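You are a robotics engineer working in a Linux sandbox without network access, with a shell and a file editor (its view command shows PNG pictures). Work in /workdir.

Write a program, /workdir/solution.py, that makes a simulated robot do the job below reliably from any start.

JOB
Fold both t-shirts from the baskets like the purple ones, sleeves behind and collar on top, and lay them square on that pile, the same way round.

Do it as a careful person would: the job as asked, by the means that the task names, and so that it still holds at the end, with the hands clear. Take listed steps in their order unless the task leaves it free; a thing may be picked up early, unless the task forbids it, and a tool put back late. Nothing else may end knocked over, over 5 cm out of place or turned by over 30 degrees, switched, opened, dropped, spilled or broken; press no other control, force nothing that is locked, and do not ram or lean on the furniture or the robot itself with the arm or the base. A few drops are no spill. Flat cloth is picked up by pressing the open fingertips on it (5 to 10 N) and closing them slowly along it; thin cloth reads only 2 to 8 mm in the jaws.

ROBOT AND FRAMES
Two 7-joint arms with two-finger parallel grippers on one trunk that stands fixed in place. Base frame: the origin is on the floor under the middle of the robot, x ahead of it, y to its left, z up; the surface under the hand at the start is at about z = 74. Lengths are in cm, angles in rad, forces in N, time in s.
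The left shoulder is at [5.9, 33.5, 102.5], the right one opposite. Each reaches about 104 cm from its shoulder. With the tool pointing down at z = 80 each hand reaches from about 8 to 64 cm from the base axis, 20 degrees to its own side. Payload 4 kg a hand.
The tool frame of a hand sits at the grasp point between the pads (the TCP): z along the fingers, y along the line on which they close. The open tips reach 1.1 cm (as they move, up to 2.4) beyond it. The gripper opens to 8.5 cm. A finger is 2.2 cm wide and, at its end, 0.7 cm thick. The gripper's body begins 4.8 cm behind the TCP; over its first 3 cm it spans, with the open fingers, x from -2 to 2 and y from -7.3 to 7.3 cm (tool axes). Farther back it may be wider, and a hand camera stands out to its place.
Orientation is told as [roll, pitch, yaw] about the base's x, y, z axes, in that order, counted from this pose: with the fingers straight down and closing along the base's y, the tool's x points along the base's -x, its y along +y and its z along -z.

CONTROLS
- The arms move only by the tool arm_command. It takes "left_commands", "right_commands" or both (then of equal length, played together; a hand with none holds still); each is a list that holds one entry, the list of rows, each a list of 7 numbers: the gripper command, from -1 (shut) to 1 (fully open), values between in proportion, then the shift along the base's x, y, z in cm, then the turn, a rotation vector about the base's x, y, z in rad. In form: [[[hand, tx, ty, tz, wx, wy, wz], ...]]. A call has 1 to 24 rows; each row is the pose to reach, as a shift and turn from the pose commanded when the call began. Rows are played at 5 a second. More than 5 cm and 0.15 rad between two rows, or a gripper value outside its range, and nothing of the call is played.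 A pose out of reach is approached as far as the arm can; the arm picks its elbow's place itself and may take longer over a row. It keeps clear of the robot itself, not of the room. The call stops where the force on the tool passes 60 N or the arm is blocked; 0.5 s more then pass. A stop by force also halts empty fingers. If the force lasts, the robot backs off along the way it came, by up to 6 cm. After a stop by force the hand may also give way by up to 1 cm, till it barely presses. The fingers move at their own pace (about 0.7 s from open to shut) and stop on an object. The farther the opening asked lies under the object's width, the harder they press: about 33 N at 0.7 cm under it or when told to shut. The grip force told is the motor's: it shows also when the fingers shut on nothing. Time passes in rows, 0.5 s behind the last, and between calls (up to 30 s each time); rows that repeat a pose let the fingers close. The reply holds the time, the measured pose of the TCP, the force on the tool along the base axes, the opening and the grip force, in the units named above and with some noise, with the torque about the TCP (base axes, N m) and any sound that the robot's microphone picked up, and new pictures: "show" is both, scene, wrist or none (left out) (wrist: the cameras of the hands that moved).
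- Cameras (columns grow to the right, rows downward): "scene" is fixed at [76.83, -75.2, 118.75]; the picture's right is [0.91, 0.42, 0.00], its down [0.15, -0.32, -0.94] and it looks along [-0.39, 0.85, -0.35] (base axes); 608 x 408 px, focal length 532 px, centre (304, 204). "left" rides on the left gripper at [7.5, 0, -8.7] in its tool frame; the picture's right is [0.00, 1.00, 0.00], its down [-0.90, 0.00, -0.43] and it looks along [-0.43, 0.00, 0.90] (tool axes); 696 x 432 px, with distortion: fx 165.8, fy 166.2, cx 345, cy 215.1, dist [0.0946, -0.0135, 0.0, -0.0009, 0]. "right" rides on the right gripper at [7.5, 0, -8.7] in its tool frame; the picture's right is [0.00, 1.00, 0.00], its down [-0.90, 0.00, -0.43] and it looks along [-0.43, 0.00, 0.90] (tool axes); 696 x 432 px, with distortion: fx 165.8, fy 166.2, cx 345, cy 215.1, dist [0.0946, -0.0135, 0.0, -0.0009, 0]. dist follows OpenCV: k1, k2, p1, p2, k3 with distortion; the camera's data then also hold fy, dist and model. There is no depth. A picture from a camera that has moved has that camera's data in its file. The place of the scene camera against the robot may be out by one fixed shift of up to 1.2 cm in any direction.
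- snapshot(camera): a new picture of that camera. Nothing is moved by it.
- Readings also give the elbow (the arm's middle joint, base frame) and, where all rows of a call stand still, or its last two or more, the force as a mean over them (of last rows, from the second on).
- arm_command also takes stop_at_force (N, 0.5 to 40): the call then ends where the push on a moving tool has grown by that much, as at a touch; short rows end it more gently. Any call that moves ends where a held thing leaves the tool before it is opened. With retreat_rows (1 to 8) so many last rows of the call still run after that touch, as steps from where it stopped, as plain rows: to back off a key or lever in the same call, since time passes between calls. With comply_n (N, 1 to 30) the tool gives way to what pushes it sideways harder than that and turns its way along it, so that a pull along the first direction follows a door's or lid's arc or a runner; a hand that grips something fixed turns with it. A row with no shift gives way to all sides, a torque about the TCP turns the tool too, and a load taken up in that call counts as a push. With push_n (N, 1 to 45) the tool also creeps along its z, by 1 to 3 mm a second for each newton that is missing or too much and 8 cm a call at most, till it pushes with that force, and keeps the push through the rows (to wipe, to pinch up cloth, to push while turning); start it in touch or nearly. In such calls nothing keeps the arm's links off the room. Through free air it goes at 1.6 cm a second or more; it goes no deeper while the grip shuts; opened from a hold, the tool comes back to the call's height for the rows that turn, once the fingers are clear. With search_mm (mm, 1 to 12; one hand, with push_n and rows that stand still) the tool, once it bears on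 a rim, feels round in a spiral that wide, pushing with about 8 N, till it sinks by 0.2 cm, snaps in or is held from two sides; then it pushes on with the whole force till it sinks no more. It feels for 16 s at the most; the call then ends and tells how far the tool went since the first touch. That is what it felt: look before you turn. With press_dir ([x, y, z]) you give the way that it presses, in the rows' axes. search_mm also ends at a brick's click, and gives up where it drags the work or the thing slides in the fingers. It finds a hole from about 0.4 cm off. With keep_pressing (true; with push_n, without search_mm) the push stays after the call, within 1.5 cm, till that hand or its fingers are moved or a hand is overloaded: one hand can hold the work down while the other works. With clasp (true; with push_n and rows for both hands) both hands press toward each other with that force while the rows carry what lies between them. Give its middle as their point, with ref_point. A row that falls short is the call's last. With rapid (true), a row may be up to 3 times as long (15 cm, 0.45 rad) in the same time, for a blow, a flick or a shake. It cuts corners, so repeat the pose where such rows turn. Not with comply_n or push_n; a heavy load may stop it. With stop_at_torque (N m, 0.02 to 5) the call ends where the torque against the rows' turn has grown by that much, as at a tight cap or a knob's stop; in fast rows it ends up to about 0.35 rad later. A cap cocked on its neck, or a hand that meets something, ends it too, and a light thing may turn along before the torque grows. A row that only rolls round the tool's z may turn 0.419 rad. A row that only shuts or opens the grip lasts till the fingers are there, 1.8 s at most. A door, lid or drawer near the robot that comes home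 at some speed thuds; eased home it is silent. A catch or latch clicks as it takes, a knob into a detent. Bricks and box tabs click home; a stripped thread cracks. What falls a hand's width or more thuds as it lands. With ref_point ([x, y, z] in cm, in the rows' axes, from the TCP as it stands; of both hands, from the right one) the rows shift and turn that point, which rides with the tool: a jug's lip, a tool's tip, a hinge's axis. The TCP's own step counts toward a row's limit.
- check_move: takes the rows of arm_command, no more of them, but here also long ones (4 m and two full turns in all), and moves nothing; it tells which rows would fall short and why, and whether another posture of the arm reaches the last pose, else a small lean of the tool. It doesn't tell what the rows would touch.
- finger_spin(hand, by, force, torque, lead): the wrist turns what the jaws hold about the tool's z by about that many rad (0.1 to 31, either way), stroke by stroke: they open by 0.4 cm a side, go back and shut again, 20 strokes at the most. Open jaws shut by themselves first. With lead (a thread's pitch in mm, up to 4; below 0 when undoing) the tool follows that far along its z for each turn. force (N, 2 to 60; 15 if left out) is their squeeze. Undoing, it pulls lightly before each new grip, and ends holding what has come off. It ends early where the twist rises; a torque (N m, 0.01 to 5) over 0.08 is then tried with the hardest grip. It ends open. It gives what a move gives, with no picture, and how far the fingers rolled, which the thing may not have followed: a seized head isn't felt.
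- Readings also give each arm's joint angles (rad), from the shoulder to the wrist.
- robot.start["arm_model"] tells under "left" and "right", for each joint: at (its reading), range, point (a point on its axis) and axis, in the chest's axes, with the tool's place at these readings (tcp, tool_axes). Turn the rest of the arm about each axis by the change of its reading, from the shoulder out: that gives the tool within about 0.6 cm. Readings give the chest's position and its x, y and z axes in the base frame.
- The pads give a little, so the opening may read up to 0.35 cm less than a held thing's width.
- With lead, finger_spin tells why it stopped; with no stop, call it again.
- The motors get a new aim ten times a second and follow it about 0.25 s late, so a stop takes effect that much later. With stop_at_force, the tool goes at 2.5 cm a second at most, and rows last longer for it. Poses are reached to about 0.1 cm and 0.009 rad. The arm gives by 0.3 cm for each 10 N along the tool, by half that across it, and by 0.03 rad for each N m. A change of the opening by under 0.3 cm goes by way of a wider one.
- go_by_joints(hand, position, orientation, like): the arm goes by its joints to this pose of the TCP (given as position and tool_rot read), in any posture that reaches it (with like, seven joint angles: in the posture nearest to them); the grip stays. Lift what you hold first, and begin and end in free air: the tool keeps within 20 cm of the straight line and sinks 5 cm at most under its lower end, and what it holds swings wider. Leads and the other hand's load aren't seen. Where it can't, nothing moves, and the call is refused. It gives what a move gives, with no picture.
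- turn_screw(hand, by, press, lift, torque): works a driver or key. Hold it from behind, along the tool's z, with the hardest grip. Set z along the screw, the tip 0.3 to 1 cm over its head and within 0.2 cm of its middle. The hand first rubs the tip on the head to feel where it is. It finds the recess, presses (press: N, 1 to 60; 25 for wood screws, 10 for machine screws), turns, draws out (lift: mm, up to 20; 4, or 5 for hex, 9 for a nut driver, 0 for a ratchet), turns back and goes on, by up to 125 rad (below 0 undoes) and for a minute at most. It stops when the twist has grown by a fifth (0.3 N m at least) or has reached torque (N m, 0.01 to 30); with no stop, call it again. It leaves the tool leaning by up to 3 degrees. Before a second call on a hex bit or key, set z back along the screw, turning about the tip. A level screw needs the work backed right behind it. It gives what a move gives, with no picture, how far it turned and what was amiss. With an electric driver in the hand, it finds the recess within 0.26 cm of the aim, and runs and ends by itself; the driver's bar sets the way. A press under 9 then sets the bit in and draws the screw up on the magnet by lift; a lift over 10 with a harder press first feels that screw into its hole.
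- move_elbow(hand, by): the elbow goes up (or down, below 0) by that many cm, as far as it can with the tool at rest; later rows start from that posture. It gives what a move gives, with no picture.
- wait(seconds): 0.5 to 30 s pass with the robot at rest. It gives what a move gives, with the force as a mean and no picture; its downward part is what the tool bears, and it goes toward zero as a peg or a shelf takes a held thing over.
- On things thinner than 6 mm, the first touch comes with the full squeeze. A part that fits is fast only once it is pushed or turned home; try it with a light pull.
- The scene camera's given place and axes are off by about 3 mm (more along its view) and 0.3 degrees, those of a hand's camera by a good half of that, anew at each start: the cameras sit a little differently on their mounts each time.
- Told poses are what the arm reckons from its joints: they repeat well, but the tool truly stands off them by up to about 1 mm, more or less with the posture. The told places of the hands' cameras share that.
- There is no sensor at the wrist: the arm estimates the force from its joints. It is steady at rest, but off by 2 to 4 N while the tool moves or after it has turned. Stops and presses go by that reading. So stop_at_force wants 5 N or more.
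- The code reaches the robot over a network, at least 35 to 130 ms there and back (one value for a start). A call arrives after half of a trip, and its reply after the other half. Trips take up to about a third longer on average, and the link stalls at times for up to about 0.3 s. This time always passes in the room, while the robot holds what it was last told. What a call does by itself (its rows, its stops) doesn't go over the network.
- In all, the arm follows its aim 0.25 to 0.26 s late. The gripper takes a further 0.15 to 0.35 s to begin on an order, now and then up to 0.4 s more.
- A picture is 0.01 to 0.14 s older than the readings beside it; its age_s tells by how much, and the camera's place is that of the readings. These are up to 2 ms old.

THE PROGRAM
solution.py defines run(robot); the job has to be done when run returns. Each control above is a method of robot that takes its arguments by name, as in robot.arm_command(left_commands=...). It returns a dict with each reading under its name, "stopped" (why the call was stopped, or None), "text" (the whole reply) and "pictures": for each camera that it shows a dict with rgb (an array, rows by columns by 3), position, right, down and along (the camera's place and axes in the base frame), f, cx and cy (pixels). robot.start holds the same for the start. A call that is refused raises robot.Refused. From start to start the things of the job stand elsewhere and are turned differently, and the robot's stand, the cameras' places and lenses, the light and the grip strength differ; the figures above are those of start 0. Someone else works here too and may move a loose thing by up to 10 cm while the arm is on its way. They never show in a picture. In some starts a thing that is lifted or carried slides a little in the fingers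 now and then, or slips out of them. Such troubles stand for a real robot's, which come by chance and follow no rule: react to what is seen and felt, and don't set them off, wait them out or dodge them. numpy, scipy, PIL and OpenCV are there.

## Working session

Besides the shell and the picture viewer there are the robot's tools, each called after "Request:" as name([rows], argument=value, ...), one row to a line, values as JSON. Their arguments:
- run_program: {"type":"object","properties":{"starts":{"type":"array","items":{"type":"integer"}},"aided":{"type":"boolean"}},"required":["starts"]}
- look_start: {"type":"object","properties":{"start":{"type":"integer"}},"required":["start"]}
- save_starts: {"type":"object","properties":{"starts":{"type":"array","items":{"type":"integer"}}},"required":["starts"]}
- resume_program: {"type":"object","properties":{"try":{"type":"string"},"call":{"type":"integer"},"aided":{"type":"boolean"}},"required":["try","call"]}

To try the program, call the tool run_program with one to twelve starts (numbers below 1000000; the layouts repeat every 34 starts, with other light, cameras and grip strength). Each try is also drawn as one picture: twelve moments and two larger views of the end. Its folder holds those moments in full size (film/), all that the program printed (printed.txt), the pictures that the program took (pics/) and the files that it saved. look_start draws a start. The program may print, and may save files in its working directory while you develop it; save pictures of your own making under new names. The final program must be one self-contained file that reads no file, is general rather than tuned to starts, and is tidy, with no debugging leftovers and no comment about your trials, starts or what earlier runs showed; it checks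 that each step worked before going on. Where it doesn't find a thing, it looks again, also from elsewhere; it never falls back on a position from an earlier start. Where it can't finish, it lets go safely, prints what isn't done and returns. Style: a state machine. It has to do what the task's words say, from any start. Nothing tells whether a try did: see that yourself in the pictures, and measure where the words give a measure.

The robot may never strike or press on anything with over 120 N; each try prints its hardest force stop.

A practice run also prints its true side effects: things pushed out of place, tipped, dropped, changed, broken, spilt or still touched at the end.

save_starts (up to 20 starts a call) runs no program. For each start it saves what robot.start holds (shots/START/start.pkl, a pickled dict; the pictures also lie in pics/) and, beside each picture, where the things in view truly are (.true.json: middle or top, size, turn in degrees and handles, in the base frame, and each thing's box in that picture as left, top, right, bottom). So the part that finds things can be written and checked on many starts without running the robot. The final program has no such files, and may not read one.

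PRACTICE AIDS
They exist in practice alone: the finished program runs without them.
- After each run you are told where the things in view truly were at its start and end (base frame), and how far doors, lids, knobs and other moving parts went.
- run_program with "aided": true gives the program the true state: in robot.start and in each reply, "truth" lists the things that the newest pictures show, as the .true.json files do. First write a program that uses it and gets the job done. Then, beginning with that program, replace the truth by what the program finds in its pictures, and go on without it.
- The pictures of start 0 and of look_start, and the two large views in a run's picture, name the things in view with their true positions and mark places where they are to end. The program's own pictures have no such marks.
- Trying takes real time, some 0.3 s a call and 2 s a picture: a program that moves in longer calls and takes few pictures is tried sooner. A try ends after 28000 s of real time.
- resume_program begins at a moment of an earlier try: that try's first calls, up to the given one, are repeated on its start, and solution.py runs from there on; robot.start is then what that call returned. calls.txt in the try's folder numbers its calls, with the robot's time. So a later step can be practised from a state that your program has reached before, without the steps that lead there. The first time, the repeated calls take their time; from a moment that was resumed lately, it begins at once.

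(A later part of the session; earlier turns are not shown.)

View /workdir/view/a.jpg

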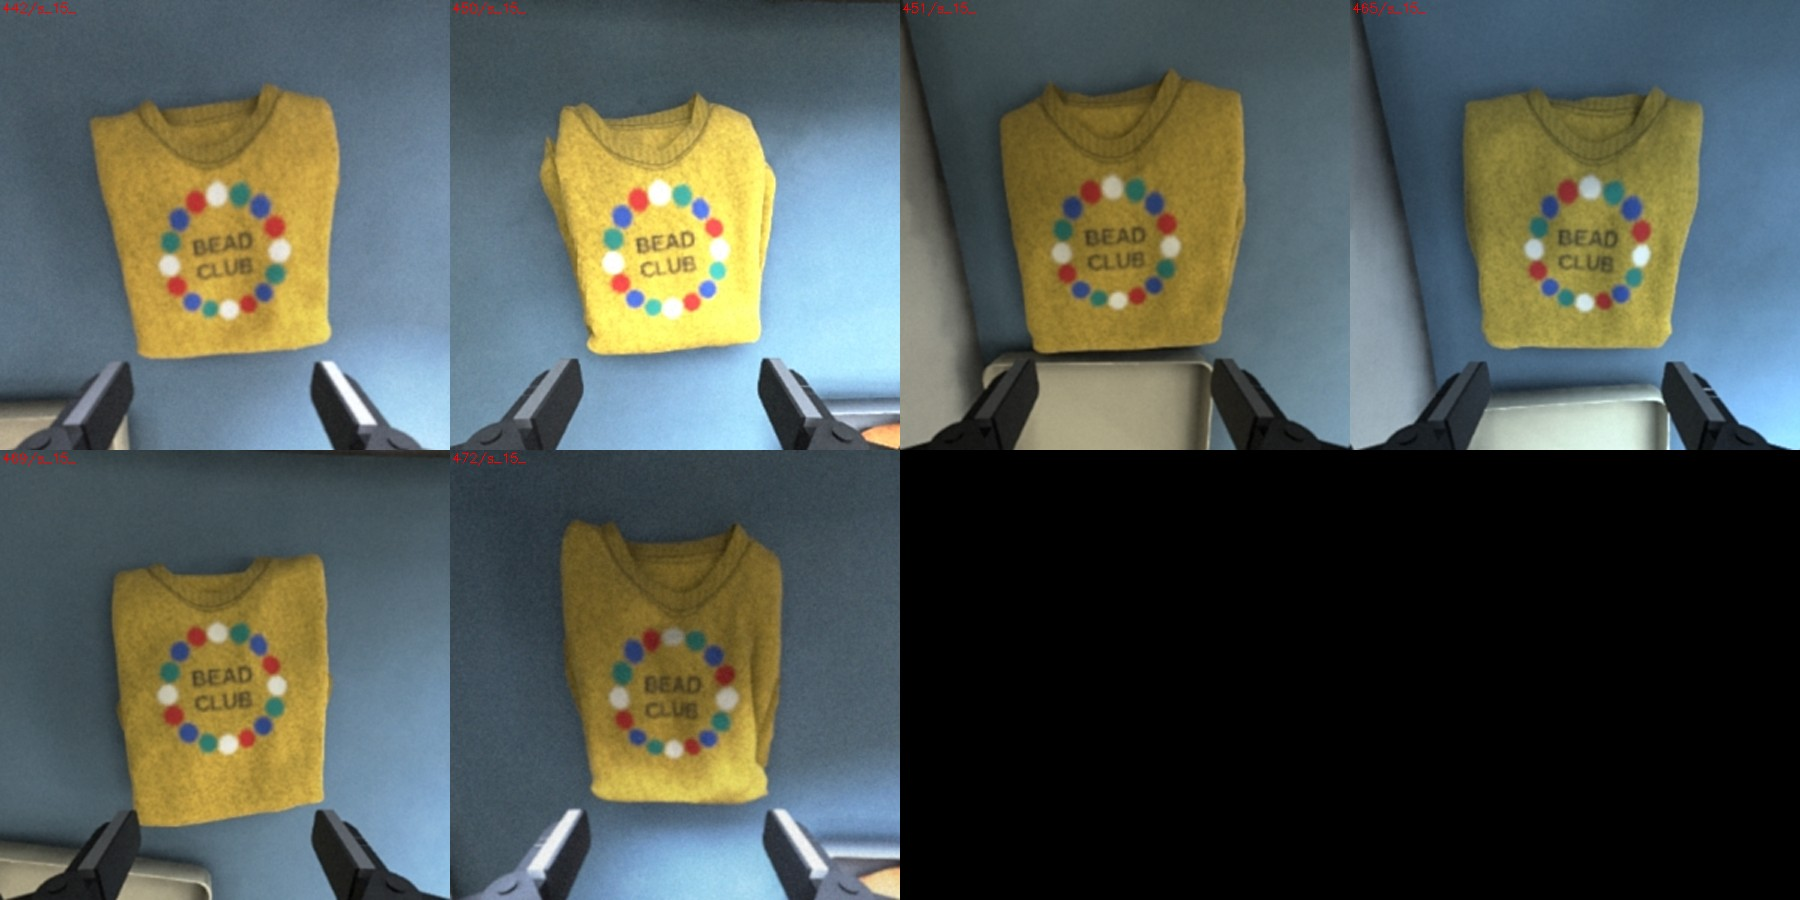

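```bash
cd /workdir; wc -l src/*; cat src/p0_head.py src/p1_vision.py
```

```text
   91 src/p0_head.py
  300 src/p1_vision.py
  306 src/p2_arms.py
  582 src/p3_job.py
 1279 total
"""Folds the two t-shirts from the baskets and lays them on the purple pile.

Each shirt is drawn out of its basket, spread face down between the baskets with its collar toward
the robot, folded in from both sides and once across, and turned over onto the pile with both hands.
The right-hand basket is slid aside for room, and the pile is slid within reach of both hands; both
are put back. Lengths are in cm and angles in degrees, in the robot's base frame.
"""
from dataclasses import dataclass, replace
from itertools import permutations

import cv2
import numpy as np
from scipy.spatial.transform import Rotation

HANDS = ("left", "right")
SIDE = {"left": 1.0, "right": -1.0}
OTHER = {"left": "right", "right": "left"}

TABLE, TABLE_DEPTH = 74.0, 70.0
BASKET_SIZE, BASKET_TOP = (23.5, 28.0), 78.0
PILE_SIZE, PILE_TOP = (22.9, 18.9), 78.2
SHIRT_WIDTH, SHIRT_LENGTH, FOLDED_HEIGHT = 31.5, 43.0, 3.0


class Trouble(Exception):
    """A step did not go as it should have."""


# ---------------------------------------------------------------- plane geometry

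def vec(*values):
    return np.array(values, float)


def length(v):
    return np.linalg.norm(v, axis=-1)


def unit(v):
    return v / np.maximum(length(v), 1e-9)[..., None]


def heading(v):
    return np.degrees(np.arctan2(v[..., 1], v[..., 0]))


def towards(angle):
    return np.stack([np.cos(np.radians(angle)), np.sin(np.radians(angle))], -1)


def wrap(angle, period=360.0):
    return (angle + period / 2) % period - period / 2


def rotated(points, angle):
    return points[..., :1] * towards(angle) + points[..., 1:2] * towards(angle + 90)


def combinations(*axes):
    return np.stack(np.meshgrid(*axes, indexing="ij"), -1).reshape(-1, len(axes)).astype(float)


@dataclass(frozen=True)
class Box:
    """An upright block on the table. Its own first axis points along angle."""
    centre: np.ndarray
    angle: float = 0.0
    size: tuple = (0.0, 0.0)
    top: float = TABLE

    def local(self, points):
        return rotated(points[..., :2] - self.centre, -self.angle)

    def point(self, along, across):
        return self.centre + rotated(vec(along, across), self.angle)

    def corners(self):
        return self.centre + rotated(combinations((-0.5, 0.5), (-0.5, 0.5)) * self.size, self.angle)

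    def distance(self, points):
        """How far points of the plane or of space lie outside the block; below zero inside it."""
        beyond = np.abs(self.local(points)) - np.divide(self.size, 2)
        beyond = np.concatenate([beyond, points[..., 2:] - self.top], -1)
        return length(np.maximum(beyond, 0)) + np.minimum(beyond.max(-1), 0)

    def walls(self):
        (long, wide), thickness = self.size, 0.6
        ends = [(self.point(side * (long - thickness) / 2, 0), (thickness, wide)) for side in (-1, 1)]
        flanks = [(self.point(0, side * (wide - thickness) / 2), (long, thickness)) for side in (-1, 1)]
        return [replace(self, centre=centre, size=size) for centre, size in ends + flanks]


# ---------------------------------------------------------------- pictures

GRIPPER_IN_PICTURE = np.array([(20, 432), (145, 295), (195, 282), (228, 268), (262, 226), (298, 226),
                               (298, 270), (276, 312), (414, 312), (392, 270), (392, 226), (428, 226),
                               (462, 268), (495, 282), (545, 295), (670, 432)])


def project(picture, points):
    """Where points of space show in a hand camera's picture; far outside it if they do not."""
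    rays = points - np.asarray(picture["position"])
    depth = np.maximum(rays @ np.asarray(picture["along"]), 1e-3)
    x, y = rays @ np.asarray(picture["right"]) / depth, rays @ np.asarray(picture["down"]) / depth
    k1, k2, p1, p2, k3 = picture["dist"]
    r2 = x * x + y * y
    gain = 1 + k1 * r2 + k2 * r2 ** 2 + k3 * r2 ** 3
    u = picture["f"] * (x * gain + 2 * p1 * x * y + p2 * (r2 + 2 * x * x)) + picture["cx"]
    v = picture["fy"] * (y * gain + 2 * p2 * x * y + p1 * (r2 + 2 * y * y)) + picture["cy"]
    return [np.where(r2 < 4.5, pixel, -99).astype(np.float32) for pixel in (u, v)]


def brightness(rgb):
    return np.maximum(rgb.max(-1), 25.0)


def warmth(rgb):
    return (rgb[..., 0] - rgb[..., 2]) / brightness(rgb)


def hue(rgb):
    """From 0 for red to 1 for yellow."""
    return (rgb[..., 1] - rgb[..., 2]) / np.maximum(rgb[..., 0] - rgb[..., 2], 5.0)


def is_purple(rgb):
    red, green, blue = np.moveaxis(rgb, -1, 0) / brightness(rgb)
    return (red - green > 0.03) & (blue - green > 0.12)


def is_table(rgb):
    red, green, blue = np.moveaxis(rgb, -1, 0) / brightness(rgb)
    glaring = (rgb.min(-1) > 205) & (green - red > -0.015) & (red - blue < 0.12)
    return (green - red > 0.01) & (blue - red > 0.02) | glaring


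class TopView:
    """Hand camera pictures redrawn as from straight above, true to scale at one height."""

    def __init__(self, pictures, z, centre, span, cell=0.25):
        self.cell, self.origin, self.z = cell, centre - np.divide(span, 2), z
        steps = [np.arange(0, extent, cell) for extent in np.broadcast_to(span, 2)]
        self.points = self.origin + np.stack(np.meshgrid(*steps, indexing="ij"), -1)
        self.eyes = np.array([picture["position"] for picture in pictures])
        layers, seen = [], []
        for picture in pictures:
            u, v = project(picture, np.dstack([self.points, np.full(self.points.shape[:2], z)]))
            clear = cv2.fillPoly(np.ones(picture["rgb"].shape[:2], np.uint8), [GRIPPER_IN_PICTURE], 0)
            smooth = cv2.GaussianBlur(np.asarray(picture["rgb"], np.float32), (0, 0), 0.7)
            layers.append(cv2.remap(smooth, u, v, cv2.INTER_LINEAR, borderMode=cv2.BORDER_REPLICATE))
            seen.append(cv2.remap(clear, u, v, cv2.INTER_NEAREST) > 0)
        self.rgb, self.seen = np.array(layers), np.array(seen)

    def at(self, image, points):
        cells = np.rint((points - self.origin) / self.cell).astype(int)
        return image[np.clip(cells[..., 0], 0, image.shape[0] - 1), np.clip(cells[..., 1], 0, image.shape[1] - 1)]

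    def agreed(self, masks):
        """The cells that are marked in every picture that sees them."""
        return (masks | ~self.seen).all(0) & self.seen.any(0)

    def covered_by(self, box, margin):
        """For each picture, the cells that a box stands on or hides."""
        shadows = []
        for eye in self.eyes:
            at_top = eye[:2] + (self.points - eye[:2]) * (eye[2] - box.top) / (eye[2] - self.z)
            shadows.append(np.minimum(box.distance(self.points), box.distance(at_top)) < margin)
        return np.array(shadows)

    def disc(self, diameter):
        return cv2.getStructuringElement(cv2.MORPH_ELLIPSE, (int(diameter / self.cell) | 1,) * 2)

    def blobs(self, mask, least_area):
        """The connected parts of a mask with their holes filled, largest first."""
        mask = cv2.morphologyEx(mask.astype(np.uint8), cv2.MORPH_OPEN, self.disc(0.8))
        contours = cv2.findContours(mask, cv2.RETR_EXTERNAL, cv2.CHAIN_APPROX_NONE)[0]
        large = [contour for contour in contours if cv2.contourArea(contour) * self.cell ** 2 > least_area]
        return [Blob(self, contour) for contour in sorted(large, key=cv2.contourArea, reverse=True)]


class Blob:
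    """A patch of a top view."""

    def __init__(self, view, contour):
        self.view = view
        self.mask = cv2.drawContours(np.zeros(view.points.shape[:2], np.uint8), [contour], 0, 1, -1) > 0
        self.outline = view.origin + contour[:, 0, ::-1] * view.cell
        self.points = view.points[self.mask]
        self.centre, self.area = self.points.mean(0), len(self.points) * view.cell ** 2

    def tips(self):
        """The corners and lobes of the outline."""
        disc = self.view.disc(7).astype(np.float32)
        share = self.view.at(cv2.filter2D(self.mask.astype(np.float32), -1, disc / disc.sum()), self.outline)
        tips = []
        for index in np.argsort(share)[:np.count_nonzero(share < 0.43)]:
            if all(length(self.outline[index] - tip) > 4.5 for tip in tips):
                tips.append(self.outline[index])
        return np.array(tips or [self.outline[share.argmin()]])

    def outward(self, tip):
        return unit(tip - self.points[length(self.points - tip) < 6].mean(0))

    def inner(self, margin):
        return cv2.erode(self.mask.astype(np.uint8), self.view.disc(margin)) > 0

    def inner_points(self, margin):
        return self.view.points[self.inner(margin)]

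    def extents(self, frame, axis, stations):
        """For stations along one axis of a frame: where the patch begins and ends along the other."""
        local = frame.local(self.points)
        slabs = np.abs(local[:, axis] - np.reshape(stations, (-1, 1))) < 0.5
        ends = [pick(np.where(slabs, local[:, 1 - axis], void), 1) for pick, void in ((np.min, np.inf), (np.max, -np.inf))]
        return np.where(slabs.any(1), ends, 0.0)

    def centred(self, frame, stations):
        """The frame set on the patch's middle line, as it runs at these stations along it."""
        slope, offset = np.polyfit(stations, self.extents(frame, 0, stations).mean(0), 1)
        return replace(frame, centre=frame.point(0, offset), angle=frame.angle + np.degrees(np.arctan(slope)))

    def rectangle(self, angle):
        """The rectangle that the patch fills, turned about as given."""
        box, spread = Box(self.centre, angle), np.linspace(-0.36, 0.36, 13)
        for _ in range(2):
            extent = np.ptp(box.local(self.points), axis=0)
            box = self.centred(box, spread * extent[0])
            bounds = np.array([np.median(self.extents(box, axis, spread * extent[axis]), 1) for axis in (1, 0)])
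            box = replace(box, centre=box.point(*bounds.mean(1)), size=tuple(np.ptp(bounds, axis=1)))
        return box

    def overhang(self, box):
        return box.distance(self.outline).max()

    def colours(self):
        return self.view.rgb[self.view.seen & self.mask]

    def shows_print(self):
        beads = self.view.seen & self.inner(2.5) & (warmth(self.view.rgb) < -0.1)
        return beads.any(0).sum() * self.view.cell ** 2 > 3.0


def best_placement(score, centre, angle, reach, swing):
    """Searches, coarse to fine, for the place and angle near the given ones with the highest score."""
    best = vec(*centre, angle)
    for spans, steps in (((reach, reach, swing), (0.7, 0.7, 3.0)), ((0.8, 0.8, 3.0), (0.2, 0.2, 0.5))):
        options = best + combinations(*(np.arange(-span, span + step / 2, step) for span, step in zip(spans, steps)))
        scores = np.concatenate([score(part[:, None, :2], part[:, None, 2])
                                 for part in np.array_split(options, len(options) // 4000 + 1)])
        best = options[scores.argmax()]
    return best[:2], best[2], scores.max()


def rectangle_edge(size, count=12):
    """Points along the straight parts of a rectangle's sides, and the outward direction at each."""
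    normals = np.repeat(towards(vec(0, 90, 180, 270)), count, 0)
    slide = np.tile(np.linspace(-0.8, 0.8, count), 4)[:, None] * rotated(normals, 90.0)
    return (normals + slide) * np.divide(size, 2), normals


# ---------------------------------------------------------------- finding the things on the table

def whole_table(pictures, z):
    return TopView(pictures, z, vec(65, 15), (120, 200), 0.5)


def find_table_edge(pictures, axis, side, low, high):
    """Where the table top ends toward one side of an axis, sought between two corners."""
    view = whole_table(pictures, TABLE)
    seen, table, warm = view.seen, is_table(view.rgb), warmth(view.rgb)
    edge = ((view.points > low) & (view.points < high)).all(-1)
    for cells in (1, 3):
        inner, outer = (lambda image, way=way: np.roll(image, way * side * cells, 1 + axis) for way in (1, -1))
        edge = edge & inner(seen & table) & outer(seen) & (outer(warm) - inner(warm) > 0.1)
    votes = edge.any(0).sum(1 - axis)
    if votes.max() * view.cell < 10:
        return None
    return view.origin[axis] + view.cell * np.median(np.flatnonzero(votes > 0.8 * votes.max()))


def find_heaps(pictures):
    """The rough places of the shirts in their baskets, from left to right."""
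    view = whole_table(pictures, BASKET_TOP)
    strong = ((warmth(view.rgb) > 0.45) & view.seen).any(0)
    strong = cv2.morphologyEx(strong.astype(np.uint8), cv2.MORPH_OPEN, view.disc(2))
    strong = cv2.morphologyEx(strong, cv2.MORPH_CLOSE, view.disc(3))
    return sorted((blob.centre for blob in view.blobs(strong, 90)[:2]), key=lambda centre: -centre[1])


def find_basket(pictures, near, reach):
    """The basket around a place, found by its rim."""
    view = TopView(pictures, BASKET_TOP, near, 2 * reach + 42)
    edge, normals = rectangle_edge(np.subtract(BASKET_SIZE, 0.4))
    layers = np.log(view.rgb + 20)
    weights = view.seen * (length(view.eyes - vec(*near, BASKET_TOP)) ** -3.0)[:, None, None]
    weights /= weights.sum(0) + 1e-12
    directions = np.arange(0, 180, 15)
    contrast = np.zeros(view.points.shape[:2] + (len(directions),), np.float32)
    for index, direction in enumerate(directions):
        for layer, weight in zip(layers, weights):
            ahead, behind = (view.at(layer, view.points + way * 0.6 * towards(direction)) for way in (1, -1))
            contrast[..., index] += weight * np.minimum(length(layer - ahead) + length(layer - behind), 0.7)

    def score(centre, angle):
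        cells = np.rint((centre + rotated(edge, angle) - view.origin) / view.cell).astype(int)
        across = np.rint((heading(normals) + angle) / 15).astype(int)
        at_rim = lambda turn: contrast[cells[..., 0], cells[..., 1], (across + turn) % len(directions)]
        return (at_rim(0) - at_rim(len(directions) // 2)).mean(-1)

    centre, angle, fit = best_placement(score, near, 0.0, reach, 90)
    return Box(centre, wrap(angle, 180), BASKET_SIZE, BASKET_TOP) if fit > 0.17 else None


def find_purple(pictures):
    """The rough place of the purple pile."""
    view = whole_table(pictures, PILE_TOP)
    deep = view.rgb[..., 2] - view.rgb[..., 1] > 0.24 * brightness(view.rgb)
    blobs = view.blobs((is_purple(view.rgb) & deep & view.seen).any(0), 120)
    return blobs[0].centre if blobs else None


def find_pile(pictures, guess, reach, swing):
    """The pile near a guess, by its foot on the sides that face a camera and by its top on the others."""
    views = [TopView(pictures, z, guess.centre, 2 * reach + 36) for z in (TABLE + 1.0, guess.top - 1.0)]
    soft = lambda masks: [cv2.GaussianBlur(mask.astype(np.float32), (0, 0), 2.6) for mask in masks]
    solid = [soft((is_purple(view.rgb) | (warmth(view.rgb) > 0.36)) & view.seen) for view in views]
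    table = [soft(is_table(view.rgb) & view.seen) for view in views]
    weights = length(views[0].eyes - vec(*guess.centre, guess.top)) ** -3.0
    edge, normals = rectangle_edge(np.subtract(PILE_SIZE, (0.8, 0.7)))
    edge = edge * (1 + edge[:, :1] * vec(0, 0.003))

    def score(centre, angle):
        points, outward, total = centre + rotated(edge, angle), rotated(normals, angle), 0
        for index, eye in enumerate(views[0].eyes):
            foot, top = (view.at(solid[level][index], points - 0.7 * outward)
                         * view.at(table[level][index], points + 0.7 * outward) for level, view in enumerate(views))
            total = total + weights[index] * np.where(((eye[:2] - points) * outward).sum(-1) > 0, foot, top)
        return total.mean(-1) / weights.sum()

    centre, angle, fit = best_placement(score, guess.centre, guess.angle, reach, swing)
    return replace(guess, centre=centre, angle=angle) if fit > 0.17 else None



# ---------------------------------------------------------------- reading a shirt

def find_shirt(view, front, baskets):
    """The largest piece of warm-coloured cloth in a view, told from the baskets by their own colour."""
    warm = warmth(view.rgb)
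    level = np.full(warm.shape, 0.15)
    for basket in baskets:
        inside = view.seen & (basket.distance(view.points) < -1)
        for layer, cover in enumerate(view.covered_by(basket, 1.5)):
            own = np.percentile(warm[layer][inside[layer]], 25) if inside[layer].sum() > 800 else 0.3
            level[layer][cover] = max(own + 0.21, 0.15)
    cloth = view.agreed(warm > level) & (view.points[..., 0] > front + 0.5)
    blobs = view.blobs(cv2.morphologyEx(cloth.astype(np.uint8), cv2.MORPH_CLOSE, view.disc(1.0)), 120)
    return blobs[0] if blobs else None


def find_hem(shirt, front):
    """The hem, if it lies open: a box on its middle, as wide as it is, that points away from the collar."""
    best, least = None, 1.15
    down = np.arange(3, 16, 3)
    for left, right in permutations(shirt.tips(), 2):
        width = length(left - right)
        hem = Box((left + right) / 2, wrap(heading(left - right) - 90), (0.0, width))
        along = hem.local(shirt.outline)[:, 0]
        if not 25.5 < width < 35 or along.max() > 2.5 or along.min() > -22 or hem.centre[0] < front + 1.5:
            continue
        flank = width / 2 + (SHIRT_WIDTH - width) / 2 * down / down[-1]
        model = [hem.point(0, across) for across in np.linspace(-0.5, 0.5, 12) * width]
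        model += [hem.point(-depth, side * across) for depth, across in zip(down, flank) for side in (-1, 1)]
        misfit = length(np.array(model)[:, None] - shirt.outline).min(1).mean() + 0.08 * abs(width - 30.5)
        if misfit < least:
            best, least = hem, misfit
    return best


def flat_body(shirt, hem):
    """The rectangle of the shirt's body, from collar to hem, if the shirt lies flat."""
    stations = np.arange(-21.0, -2.0, 2.0)
    frame = shirt.centred(hem, stations)
    collar, bottom = shirt.extents(frame, 1, np.arange(-8.0, 8.1, 2.0))
    collar, bottom = collar.min(), np.median(bottom)
    sides = np.abs(shirt.extents(frame, 0, stations))
    shoulders = shirt.extents(frame, 0, [collar + 8, collar + 12]) * vec(-1, 1)[:, None]
    neck = np.abs(shirt.extents(frame, 0, [collar + 1.5])).max()
    if not -5.5 < bottom - collar - SHIRT_LENGTH < 2.2 or np.abs(sides - SHIRT_WIDTH / 2).max() > 1.8 or shoulders.min() < 13.5 or neck > 11:
        return None
    return replace(frame, centre=frame.point((collar + bottom) / 2, 0), size=(bottom - collar, 2 * np.median(sides)))
```

```bash
cd /workdir; cat src/p2_arms.py
```

```text
# ---------------------------------------------------------------- hand poses
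# A pose is a row of seven numbers: the place of the shut fingertips (3), the way and angle by which the
# fingers point away from straight down (2), the yaw, and the opening. At yaw 0 the camera is on the
# side away from the robot and the jaws close along y.

PLACE, TILT, YAW, WIDTH = slice(0, 3), slice(3, 5), 5, 6
UPRIGHT = np.array([1, 1, 1, 0, 0, 1, 1])
OPEN, TIP_BEYOND_TCP, PAD_HALF_WIDTH = 8.5, 2.4, 1.1
UPPER_ARM, FOREARM, WRIST_TO_TIP, ELBOW_ROOM = 42.1, 31.4, 33.4, 8.5
CAMERA = vec(7.5, 0, -11.1)
DOWN, TOLD_ZERO = np.diag([1.0, -1.0, -1.0]), np.diag([-1.0, 1.0, -1.0])

# Balls that fill a hand: toward the camera, sideways, share of the opening added to that, behind the tip, radius.
FINGER_BALLS = np.array([(0, 0.3, 0.5, 0.9, 0.8), (0, 0.6, 0.5, 3.0, 1.1), (1.1, 0.8, 0.5, 4.8, 0.9),
                         (-1.1, 0.8, 0.5, 4.8, 0.9), (0, 2.5, 0.5, 5.2, 0.8), (0, 4.0, 0.35, 7.0, 0.8),
                         (0, 5.4, 0.12, 8.8, 0.9)])
BODY_BALLS = np.array([(0, 0, 0, 13.0, 3.8), (0, 0, 0, 19.0, 4.2), (0, 0, 0, 26.0, 4.7),
                       (0, 0, 0, WRIST_TO_TIP, 4.9), (7.5, 0, 0, 11.8, 2.4)])
HAND_BALLS = np.vstack([FINGER_BALLS, FINGER_BALLS * (1, -1, -1, 1, 1), BODY_BALLS])
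BALL_RADII = np.concatenate([HAND_BALLS[:, 4], np.full(7, 4.9)])
BULKY, ELBOW = np.r_[6, 13:len(BALL_RADII)], len(HAND_BALLS) + 3


def pose(xy, z, yaw=0.0, width=0.0, tilt=(0.0, 0.0)):
    return vec(xy[0], xy[1], z, tilt[0], tilt[1], yaw, width)


def changed(q, shift=(0.0, 0.0), rise=0.0, z=None, width=None, turn=0.0):
    q = q + vec(*shift, rise, 0, 0, turn, 0)
    q[..., TILT] = rotated(q[..., TILT], turn)
    q[..., 2] = q[..., 2] if z is None else z
    q[..., WIDTH] = q[..., WIDTH] if width is None else width
    return q


def swing(tilt):
    return Rotation.from_rotvec(np.stack([tilt[..., 1], -tilt[..., 0], 0 * tilt[..., 0]], -1), degrees=True)


def tool_axes(q):
    spin = Rotation.from_rotvec(q[..., YAW, None] * vec(0, 0, 1), degrees=True)
    return (swing(q[..., TILT]) * spin).as_matrix() @ DOWN


def oriented(q, axes):
    """The pose with these tool axes, its yaw kept within half a turn of what it was."""
    along = axes[:, 2]
    tilt = unit(along[:2]) * np.degrees(np.arctan2(length(along[:2]), -along[2]))
    yaw = heading(swing(tilt).inv().apply(axes[:, 0]))
    return pose(q, q[2], q[YAW] + wrap(yaw - q[YAW]), q[WIDTH], tilt)


def pitched(q, way, angle):
    """The pose swung about a level axis so that the fingers point further toward a direction."""
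    return oriented(q, swing(way * angle).as_matrix() @ tool_axes(q))


def variations(q, tilts, turns, costs):
    poses = np.tile(q, (len(tilts), 1))
    poses[:, TILT] += tilts
    poses[:, YAW] += turns
    return poses, costs


def free_options(q):
    """Ways to have the fingertips at a place in the air, and how far each strays from the wished pose."""
    angle, way, turn = combinations(np.r_[0:30:3, 30:110:5], np.arange(0, 360, 15), (0, -25, 25, -50, 50)).T
    return variations(q, angle[:, None] * towards(way), turn, angle + 1.2 * np.abs(turn))


def pinch_options(xy, z, yaw, width, lean=0.0, twist_cost=0.8):
    """Ways to stand on a place with the jaws level; lean is the wished tilt toward yaw."""
    twist, flip, extra, askew = combinations(np.arange(-90, 91, 10), (0, 180, -180), np.arange(-63, 64, 3), (0, -6, 6)).T
    tilts = extra[:, None] * towards(yaw + twist) + askew[:, None] * towards(yaw + twist + 90)
    costs = np.abs(extra - lean) + twist_cost * np.abs(twist) + 2.5 * np.abs(askew) + 0.06 * np.abs(yaw + flip)
    poses, costs = variations(pose(xy, z, yaw, width), tilts, twist + flip, costs)
    poses[:, 2] += PAD_HALF_WIDTH * np.sin(np.radians(length(tilts)))
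    return poses, costs


def view_options(xy, z, height=47.0):
    """Ways to have a hand's camera look down on a place, with the place clear of the fingers in the picture."""
    ahead, aside, lower = combinations(np.arange(-12, 61, 4), np.arange(-40, 41, 5), (0, 6, 12)).T
    slant = np.column_stack([ahead, aside])
    poses, costs = variations(pose(xy, z + height, 0, OPEN, (9, 0)), slant, 0, length(slant) + 1.2 * lower)
    poses[:, :2] -= ((height - lower) * np.tan(np.radians(length(slant))))[:, None] * unit(slant)
    poses[:, PLACE] -= tool_axes(poses) @ CAMERA + lower[:, None] * vec(0, 0, 1)
    return poses, costs


def foresee_elbow(model, joints, rows):
    """The elbow's place in the chest's axes after each of some rows, as the arm follows them by least joint motion."""
    points, axes, places, first = np.array(model["point"]), unit(np.array(model["axis"])), [], None
    for row in np.repeat(rows, 3, 0):
        turn, shift, chain = np.eye(3), np.zeros(3), []
        for point, axis, spin in zip(points, axes, Rotation.from_rotvec(axes * (joints - model["at"])[:, None]).as_matrix()):
            chain.append((turn @ point + shift, turn @ axis))
            turn, shift = turn @ spin, shift + turn @ (point - spin @ point)
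        (pivots, hinges), tcp = np.swapaxes(chain, 0, 1), turn @ model["tcp"] + shift
        first = first or (tcp, turn)
        twist = Rotation.from_rotvec(row[4:]) * Rotation.from_matrix(first[1] @ turn.T)
        jacobian = np.vstack([np.cross(hinges, tcp - pivots).T, 30 * hinges.T])
        error = np.concatenate([first[0] + row[1:4] - tcp, 30 * twist.as_rotvec()])
        joints = joints + jacobian.T @ np.linalg.solve(jacobian @ jacobian.T + 0.5 * np.eye(6), error)
        places.append(pivots[3])
    return np.array(places[2::3])


class Arms:
    """Chooses poses that are within reach and clear of things, and moves the hands through them."""

    def __init__(self, robot):
        self.robot, start = robot, robot.start
        chest = vec(*start["chest position"])
        self.shoulder = {hand: chest + start["arm_model"][hand]["point"][1] for hand in HANDS}
        self.trunk = [Box(chest[:2], 0.0, (6, 6), 300.0)] + [Box(at[:2], 0.0, (11, 11), at[2] + 6) for at in self.shoulder.values()]
        self.wall, self.obstacles, self.at = np.inf, [], {hand: pose((0, 0), 0, width=OPEN) for hand in HANDS}
        self.read(start)

    def bearing(self, hand, point):
        return heading(point[..., :2] - self.shoulder[hand][:2])

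    def read(self, reply):
        """Takes the poses from a reply; the wrist's joints tell how far each hand is wound round."""
        self.reply = reply
        for hand in HANDS:
            axes = Rotation.from_euler("xyz", reply[hand + "_tool_rot"]).as_matrix() @ TOLD_ZERO
            tip = reply[hand + "_position"] + TIP_BEYOND_TCP * axes[:, 2]
            twist, bend, roll = reply[hand + "_joint angles"][4:]
            yaw = self.bearing(hand, tip) - SIDE[hand] * np.degrees(roll + twist * np.cos(bend))
            self.at[hand] = oriented(pose(tip, tip[2], yaw, self.at[hand][WIDTH]), axes)

    def holds(self, hand):
        return self.at[hand][WIDTH] == 0 and self.reply[hand + "_gripper_width"] > 0.08

    def posture(self, hand, poses):
        """For each pose: the centres of the balls that fill the arm, elbow up, and how far it overstrains it."""
        axes, shoulder = tool_axes(poses), self.shoulder[hand]
        ahead, aside, share, behind = HAND_BALLS[:, :4].T
        local = np.stack(np.broadcast_arrays(ahead, aside + share * poses[:, WIDTH, None], -behind), -1)
        balls = poses[:, None, PLACE] + local @ axes.transpose(0, 2, 1)
        wrist = poses[:, PLACE] - WRIST_TO_TIP * axes[..., 2] - shoulder
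        span, out = length(wrist), length(wrist[:, :2])
        cosine = (span ** 2 + UPPER_ARM ** 2 - FOREARM ** 2) / (2 * span * UPPER_ARM)
        slope = np.arctan2(wrist[:, 2], out) + np.arccos(np.clip(cosine, -1, 1))
        elbow = UPPER_ARM * np.column_stack([np.cos(slope)[:, None] * unit(wrist[:, :2]), np.sin(slope)])
        links = [elbow * part for part in (0.4, 0.6, 0.8, 1.0)] + [elbow + (wrist - elbow) * part for part in (0.25, 0.5, 0.75)]
        bend = np.arccos(np.clip((unit(wrist - elbow) * axes[..., 2]).sum(-1), -1, 1))
        roll = np.abs(poses[:, YAW] - self.bearing(hand, poses))
        excess = [span - 71.3, 0.02 * (span - 66.0), 32.0 - span, 6 * (slope - 1.43), 30 * (bend - 1.85), 0.2 * (roll - 150)]
        return np.concatenate([balls, shoulder + np.stack(links, 1)], 1), np.maximum(excess, 0).sum(0)

    def hindrance(self, hand, poses):
        balls, strain = self.posture(hand, poses)
        clearance = (balls[..., 2] - BALL_RADII - TABLE + 0.9).clip(max=1.0)
        for box in self.trunk + self.obstacles:
            near = box.distance(balls[0, 0, :2]) < 45
            clearance = np.minimum(clearance, box.distance(balls) - BALL_RADII) if near else clearance
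        return balls, 50 * strain + (10 * (1.0 - clearance) + 30 * np.maximum(-clearance, 0)).sum(-1)

    @staticmethod
    def crowding(balls, others):
        gaps = length(balls[:, BULKY, None] - others[BULKY]) - BALL_RADII[BULKY, None] - BALL_RADII[BULKY]
        least = gaps.min((1, 2))
        return 6 * np.maximum(6.0 - least, 0) + 40 * np.maximum(3.0 - least, 0)

    def choose(self, options, others=None):
        """The best of each hand's (poses, costs), and what they cost together."""
        balls, costs, picked = {}, {}, {}
        for hand in HANDS:
            poses, wish = options.get(hand, ((others or self.at)[hand][None], 0.0))
            balls[hand], hindrance = self.hindrance(hand, poses)
            costs[hand] = wish + hindrance * (hand in options)
            picked[hand] = costs[hand].argmin()
        for share in (0.3, 1.0, 1.0):
            for hand in options:
                worthy = np.argsort(costs[hand])[:1200]
                crowding = self.crowding(balls[hand][worthy], balls[OTHER[hand]][picked[OTHER[hand]]])
                picked[hand] = worthy[(costs[hand][worthy] + share * crowding).argmin()]
        total = sum(costs[hand][picked[hand]] for hand in HANDS)
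        total += self.crowding(balls["left"][[picked["left"]]], balls["right"][picked["right"]])[0]
        return {hand: options[hand][0][picked[hand]] for hand in options}, total

    def eased(self, wishes):
        """Poses in the air, tilted and turned from the wished ones only as far as reach and room demand."""
        poses, cost = self.choose({hand: (q[None], 0.0) for hand, q in wishes.items()})
        return poses if cost < 3 else self.choose({hand: free_options(q) for hand, q in wishes.items()})[0]

    def row(self, hand, q):
        (old, new), axes = (self.at[hand], q), tool_axes(np.array([self.at[hand], q]))
        shift = new[PLACE] - old[PLACE] - TIP_BEYOND_TCP * (axes[1, :, 2] - axes[0, :, 2])
        turn = Rotation.from_matrix(axes[1] @ axes[0].T).as_rotvec()
        return [float(value) for value in (np.clip(2 * q[WIDTH] / OPEN - 1, -1, 1), *shift, *turn)]

    def commands(self, stations):
        return {hand + "_commands": [[self.row(hand, station[hand]) for station in stations]] for hand in stations[0]}

    def rows_along(self, path, step, turn_step, least):
        """The stations of a path cut into rows; each comes with the number of stations passed by then."""
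        rows, here = [], self.at
        for index, there in enumerate(path):
            count = least
            for hand in there:
                turns = Rotation.from_matrix(tool_axes(np.linspace(here[hand], there[hand], 7)))
                turn = 6 * (turns[1:] * turns[:-1].inv()).magnitude().max()
                count = max(count, int(np.ceil(max(length(there[hand][PLACE] - here[hand][PLACE]) / step, turn / turn_step))))
            for k in range(1, count + 1):
                rows.append(({hand: here[hand] + (q - here[hand]) * k / count for hand, q in there.items()}, index + (k == count)))
            here = there
        return rows

    def rows_clear_of_wall(self, stations):
        """How many of these rows can be played before the left elbow comes too near the wall."""
        if "left" not in stations[0]:
            return len(stations)
        rows = np.array([self.row("left", station["left"]) for station in stations])
        elbows = foresee_elbow(self.robot.start["arm_model"]["left"], np.array(self.reply["left_joint angles"]), rows)
        too_near = elbows[:, 1] > max(self.wall - ELBOW_ROOM, self.reply["left_elbow"][1] + 0.6)
        return too_near.argmax() if too_near.any() else len(stations)

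    def move(self, path, step=4.4, least_rows=1, **options):
        """Moves through a list of stations, each a pose for the same hand or hands."""
        while path:
            stations, passed = zip(*self.rows_along(path, step, 0.14, least_rows)[:24])
            count = self.rows_clear_of_wall(stations)
            if count < min(len(stations), 3):
                self.read(self.robot.move_elbow(hand="left", by=15))
                count = self.rows_clear_of_wall(stations)
            if count == 0:
                raise Trouble("the left elbow would meet the wall")
            reply, last = self.robot.arm_command(**self.commands(stations[:count]), show="none", **options), stations[count - 1]
            self.at.update({hand: q.copy() for hand, q in last.items()})
            self.read(reply)
            if reply["stopped"]:
                raise Trouble(reply["stopped"])
            if max(length(self.at[hand][PLACE] - q[PLACE]) for hand, q in last.items()) > (6.0 if "push_n" in options else 1.5):
                raise Trouble("a hand fell short of its pose")
            path = path[passed[count - 1]:]

    def can_follow(self, path):
        stations = [station for station, _ in self.rows_along(path, 100.0, 1.5, 1)][:24]
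        try:
            return "short" not in self.robot.check_move(**self.commands(stations))["text"]
        except self.robot.Refused:
            return True

    def plan(self, choices, route):
        """Of several sets of options, the best poses for which the robot can follow the route; and its paths."""
        ranked, first = [self.choose(options) for options in choices], None
        for _ in range(6):
            index = int(np.argmin([cost for _, cost in ranked]))
            picked = ranked[index][0]
            paths = route(picked)
            first = first or (picked, paths)
            if self.can_follow(sum(paths, [])):
                return picked, paths
            choices[index] = {hand: (poses, costs + 80 * (length(poses[:, 3:6] - picked[hand][3:6]) < 16))
                              for hand, (poses, costs) in choices[index].items()}
            ranked[index] = self.choose(choices[index])
        return first

    def suited(self, hand, options, *moves):
        """Options, charged also for how they would fare after each of some moves (shift, turn)."""
        poses, costs = options
        worthy = np.argsort(costs + self.hindrance(hand, poses)[1])[:2500]
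        poses, costs = poses[worthy], costs[worthy]
        return poses, costs + sum(self.hindrance(hand, changed(poses, shift, turn=turn))[1] for shift, turn in moves)

    def windable(self, hand, options, xy, turn):
        """Options, charged where the wrist could not go on to turn that far on the way to a place."""
        poses, costs = options
        return poses, costs + 5 * np.maximum(np.abs(poses[:, YAW] + turn - self.bearing(hand, xy)) - 125, 0)

    def lifted(self, poses, height):
        return self.eased({hand: changed(q, z=max(q[2], height)) for hand, q in poses.items()})

    def through(self, start, wishes):
        """A path in the air from a station through wished ones, eased at every 14 cm or 40 degrees."""
        path = [start]
        for wish in wishes:
            here, there = path[-1], self.eased(wish)
            legs = max(np.ceil(max(length((q - here[hand])[PLACE]) / 14, length((q - here[hand])[3:6]) / 40)) for hand, q in there.items())
            path += [self.eased({hand: here[hand] + (q - here[hand]) * k / legs for hand, q in there.items()}) for k in range(1, int(legs))]
            path.append(there)
        return path[1:]

    def way_to(self, goals, height):
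        """A path from where the hands are to their goals, by way of a safe height."""
        lifted = lambda poses: {hand: changed(poses[hand], z=max(poses[hand][2], height)) for hand in goals}
        low = lambda poses: min(poses[hand][2] for hand in goals) < height - 1
        return self.through(self.at, [lifted(self.at)] * int(low(self.at)) + [lifted(goals)]) + [goals] * int(low(goals))

    def straighten(self, hand):
        """Brings back up an elbow that has drifted to the side."""
        q = self.at[hand]
        elbow = self.posture(hand, q[None])[0][0, ELBOW]
        if length(elbow - self.reply[hand + "_elbow"]) > 4.0 or abs(self.reply[hand + "_joint angles"][2]) > 0.7:
            way = self.bearing(hand, q[PLACE] - WRIST_TO_TIP * tool_axes(q)[:, 2])
            like = np.radians([-SIDE[hand] * way, 30, 0, 85, 0, 70, SIDE[hand] * wrap(way - q[YAW])])
            self.read(self.robot.go_by_joints(hand=hand, position=self.reply[hand + "_position"],
                                              orientation=self.reply[hand + "_tool_rot"], like=like.tolist()))

    def pictures(self, hands=HANDS):
        return [self.robot.snapshot(camera=hand)["pictures"][hand] for hand in hands]
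```

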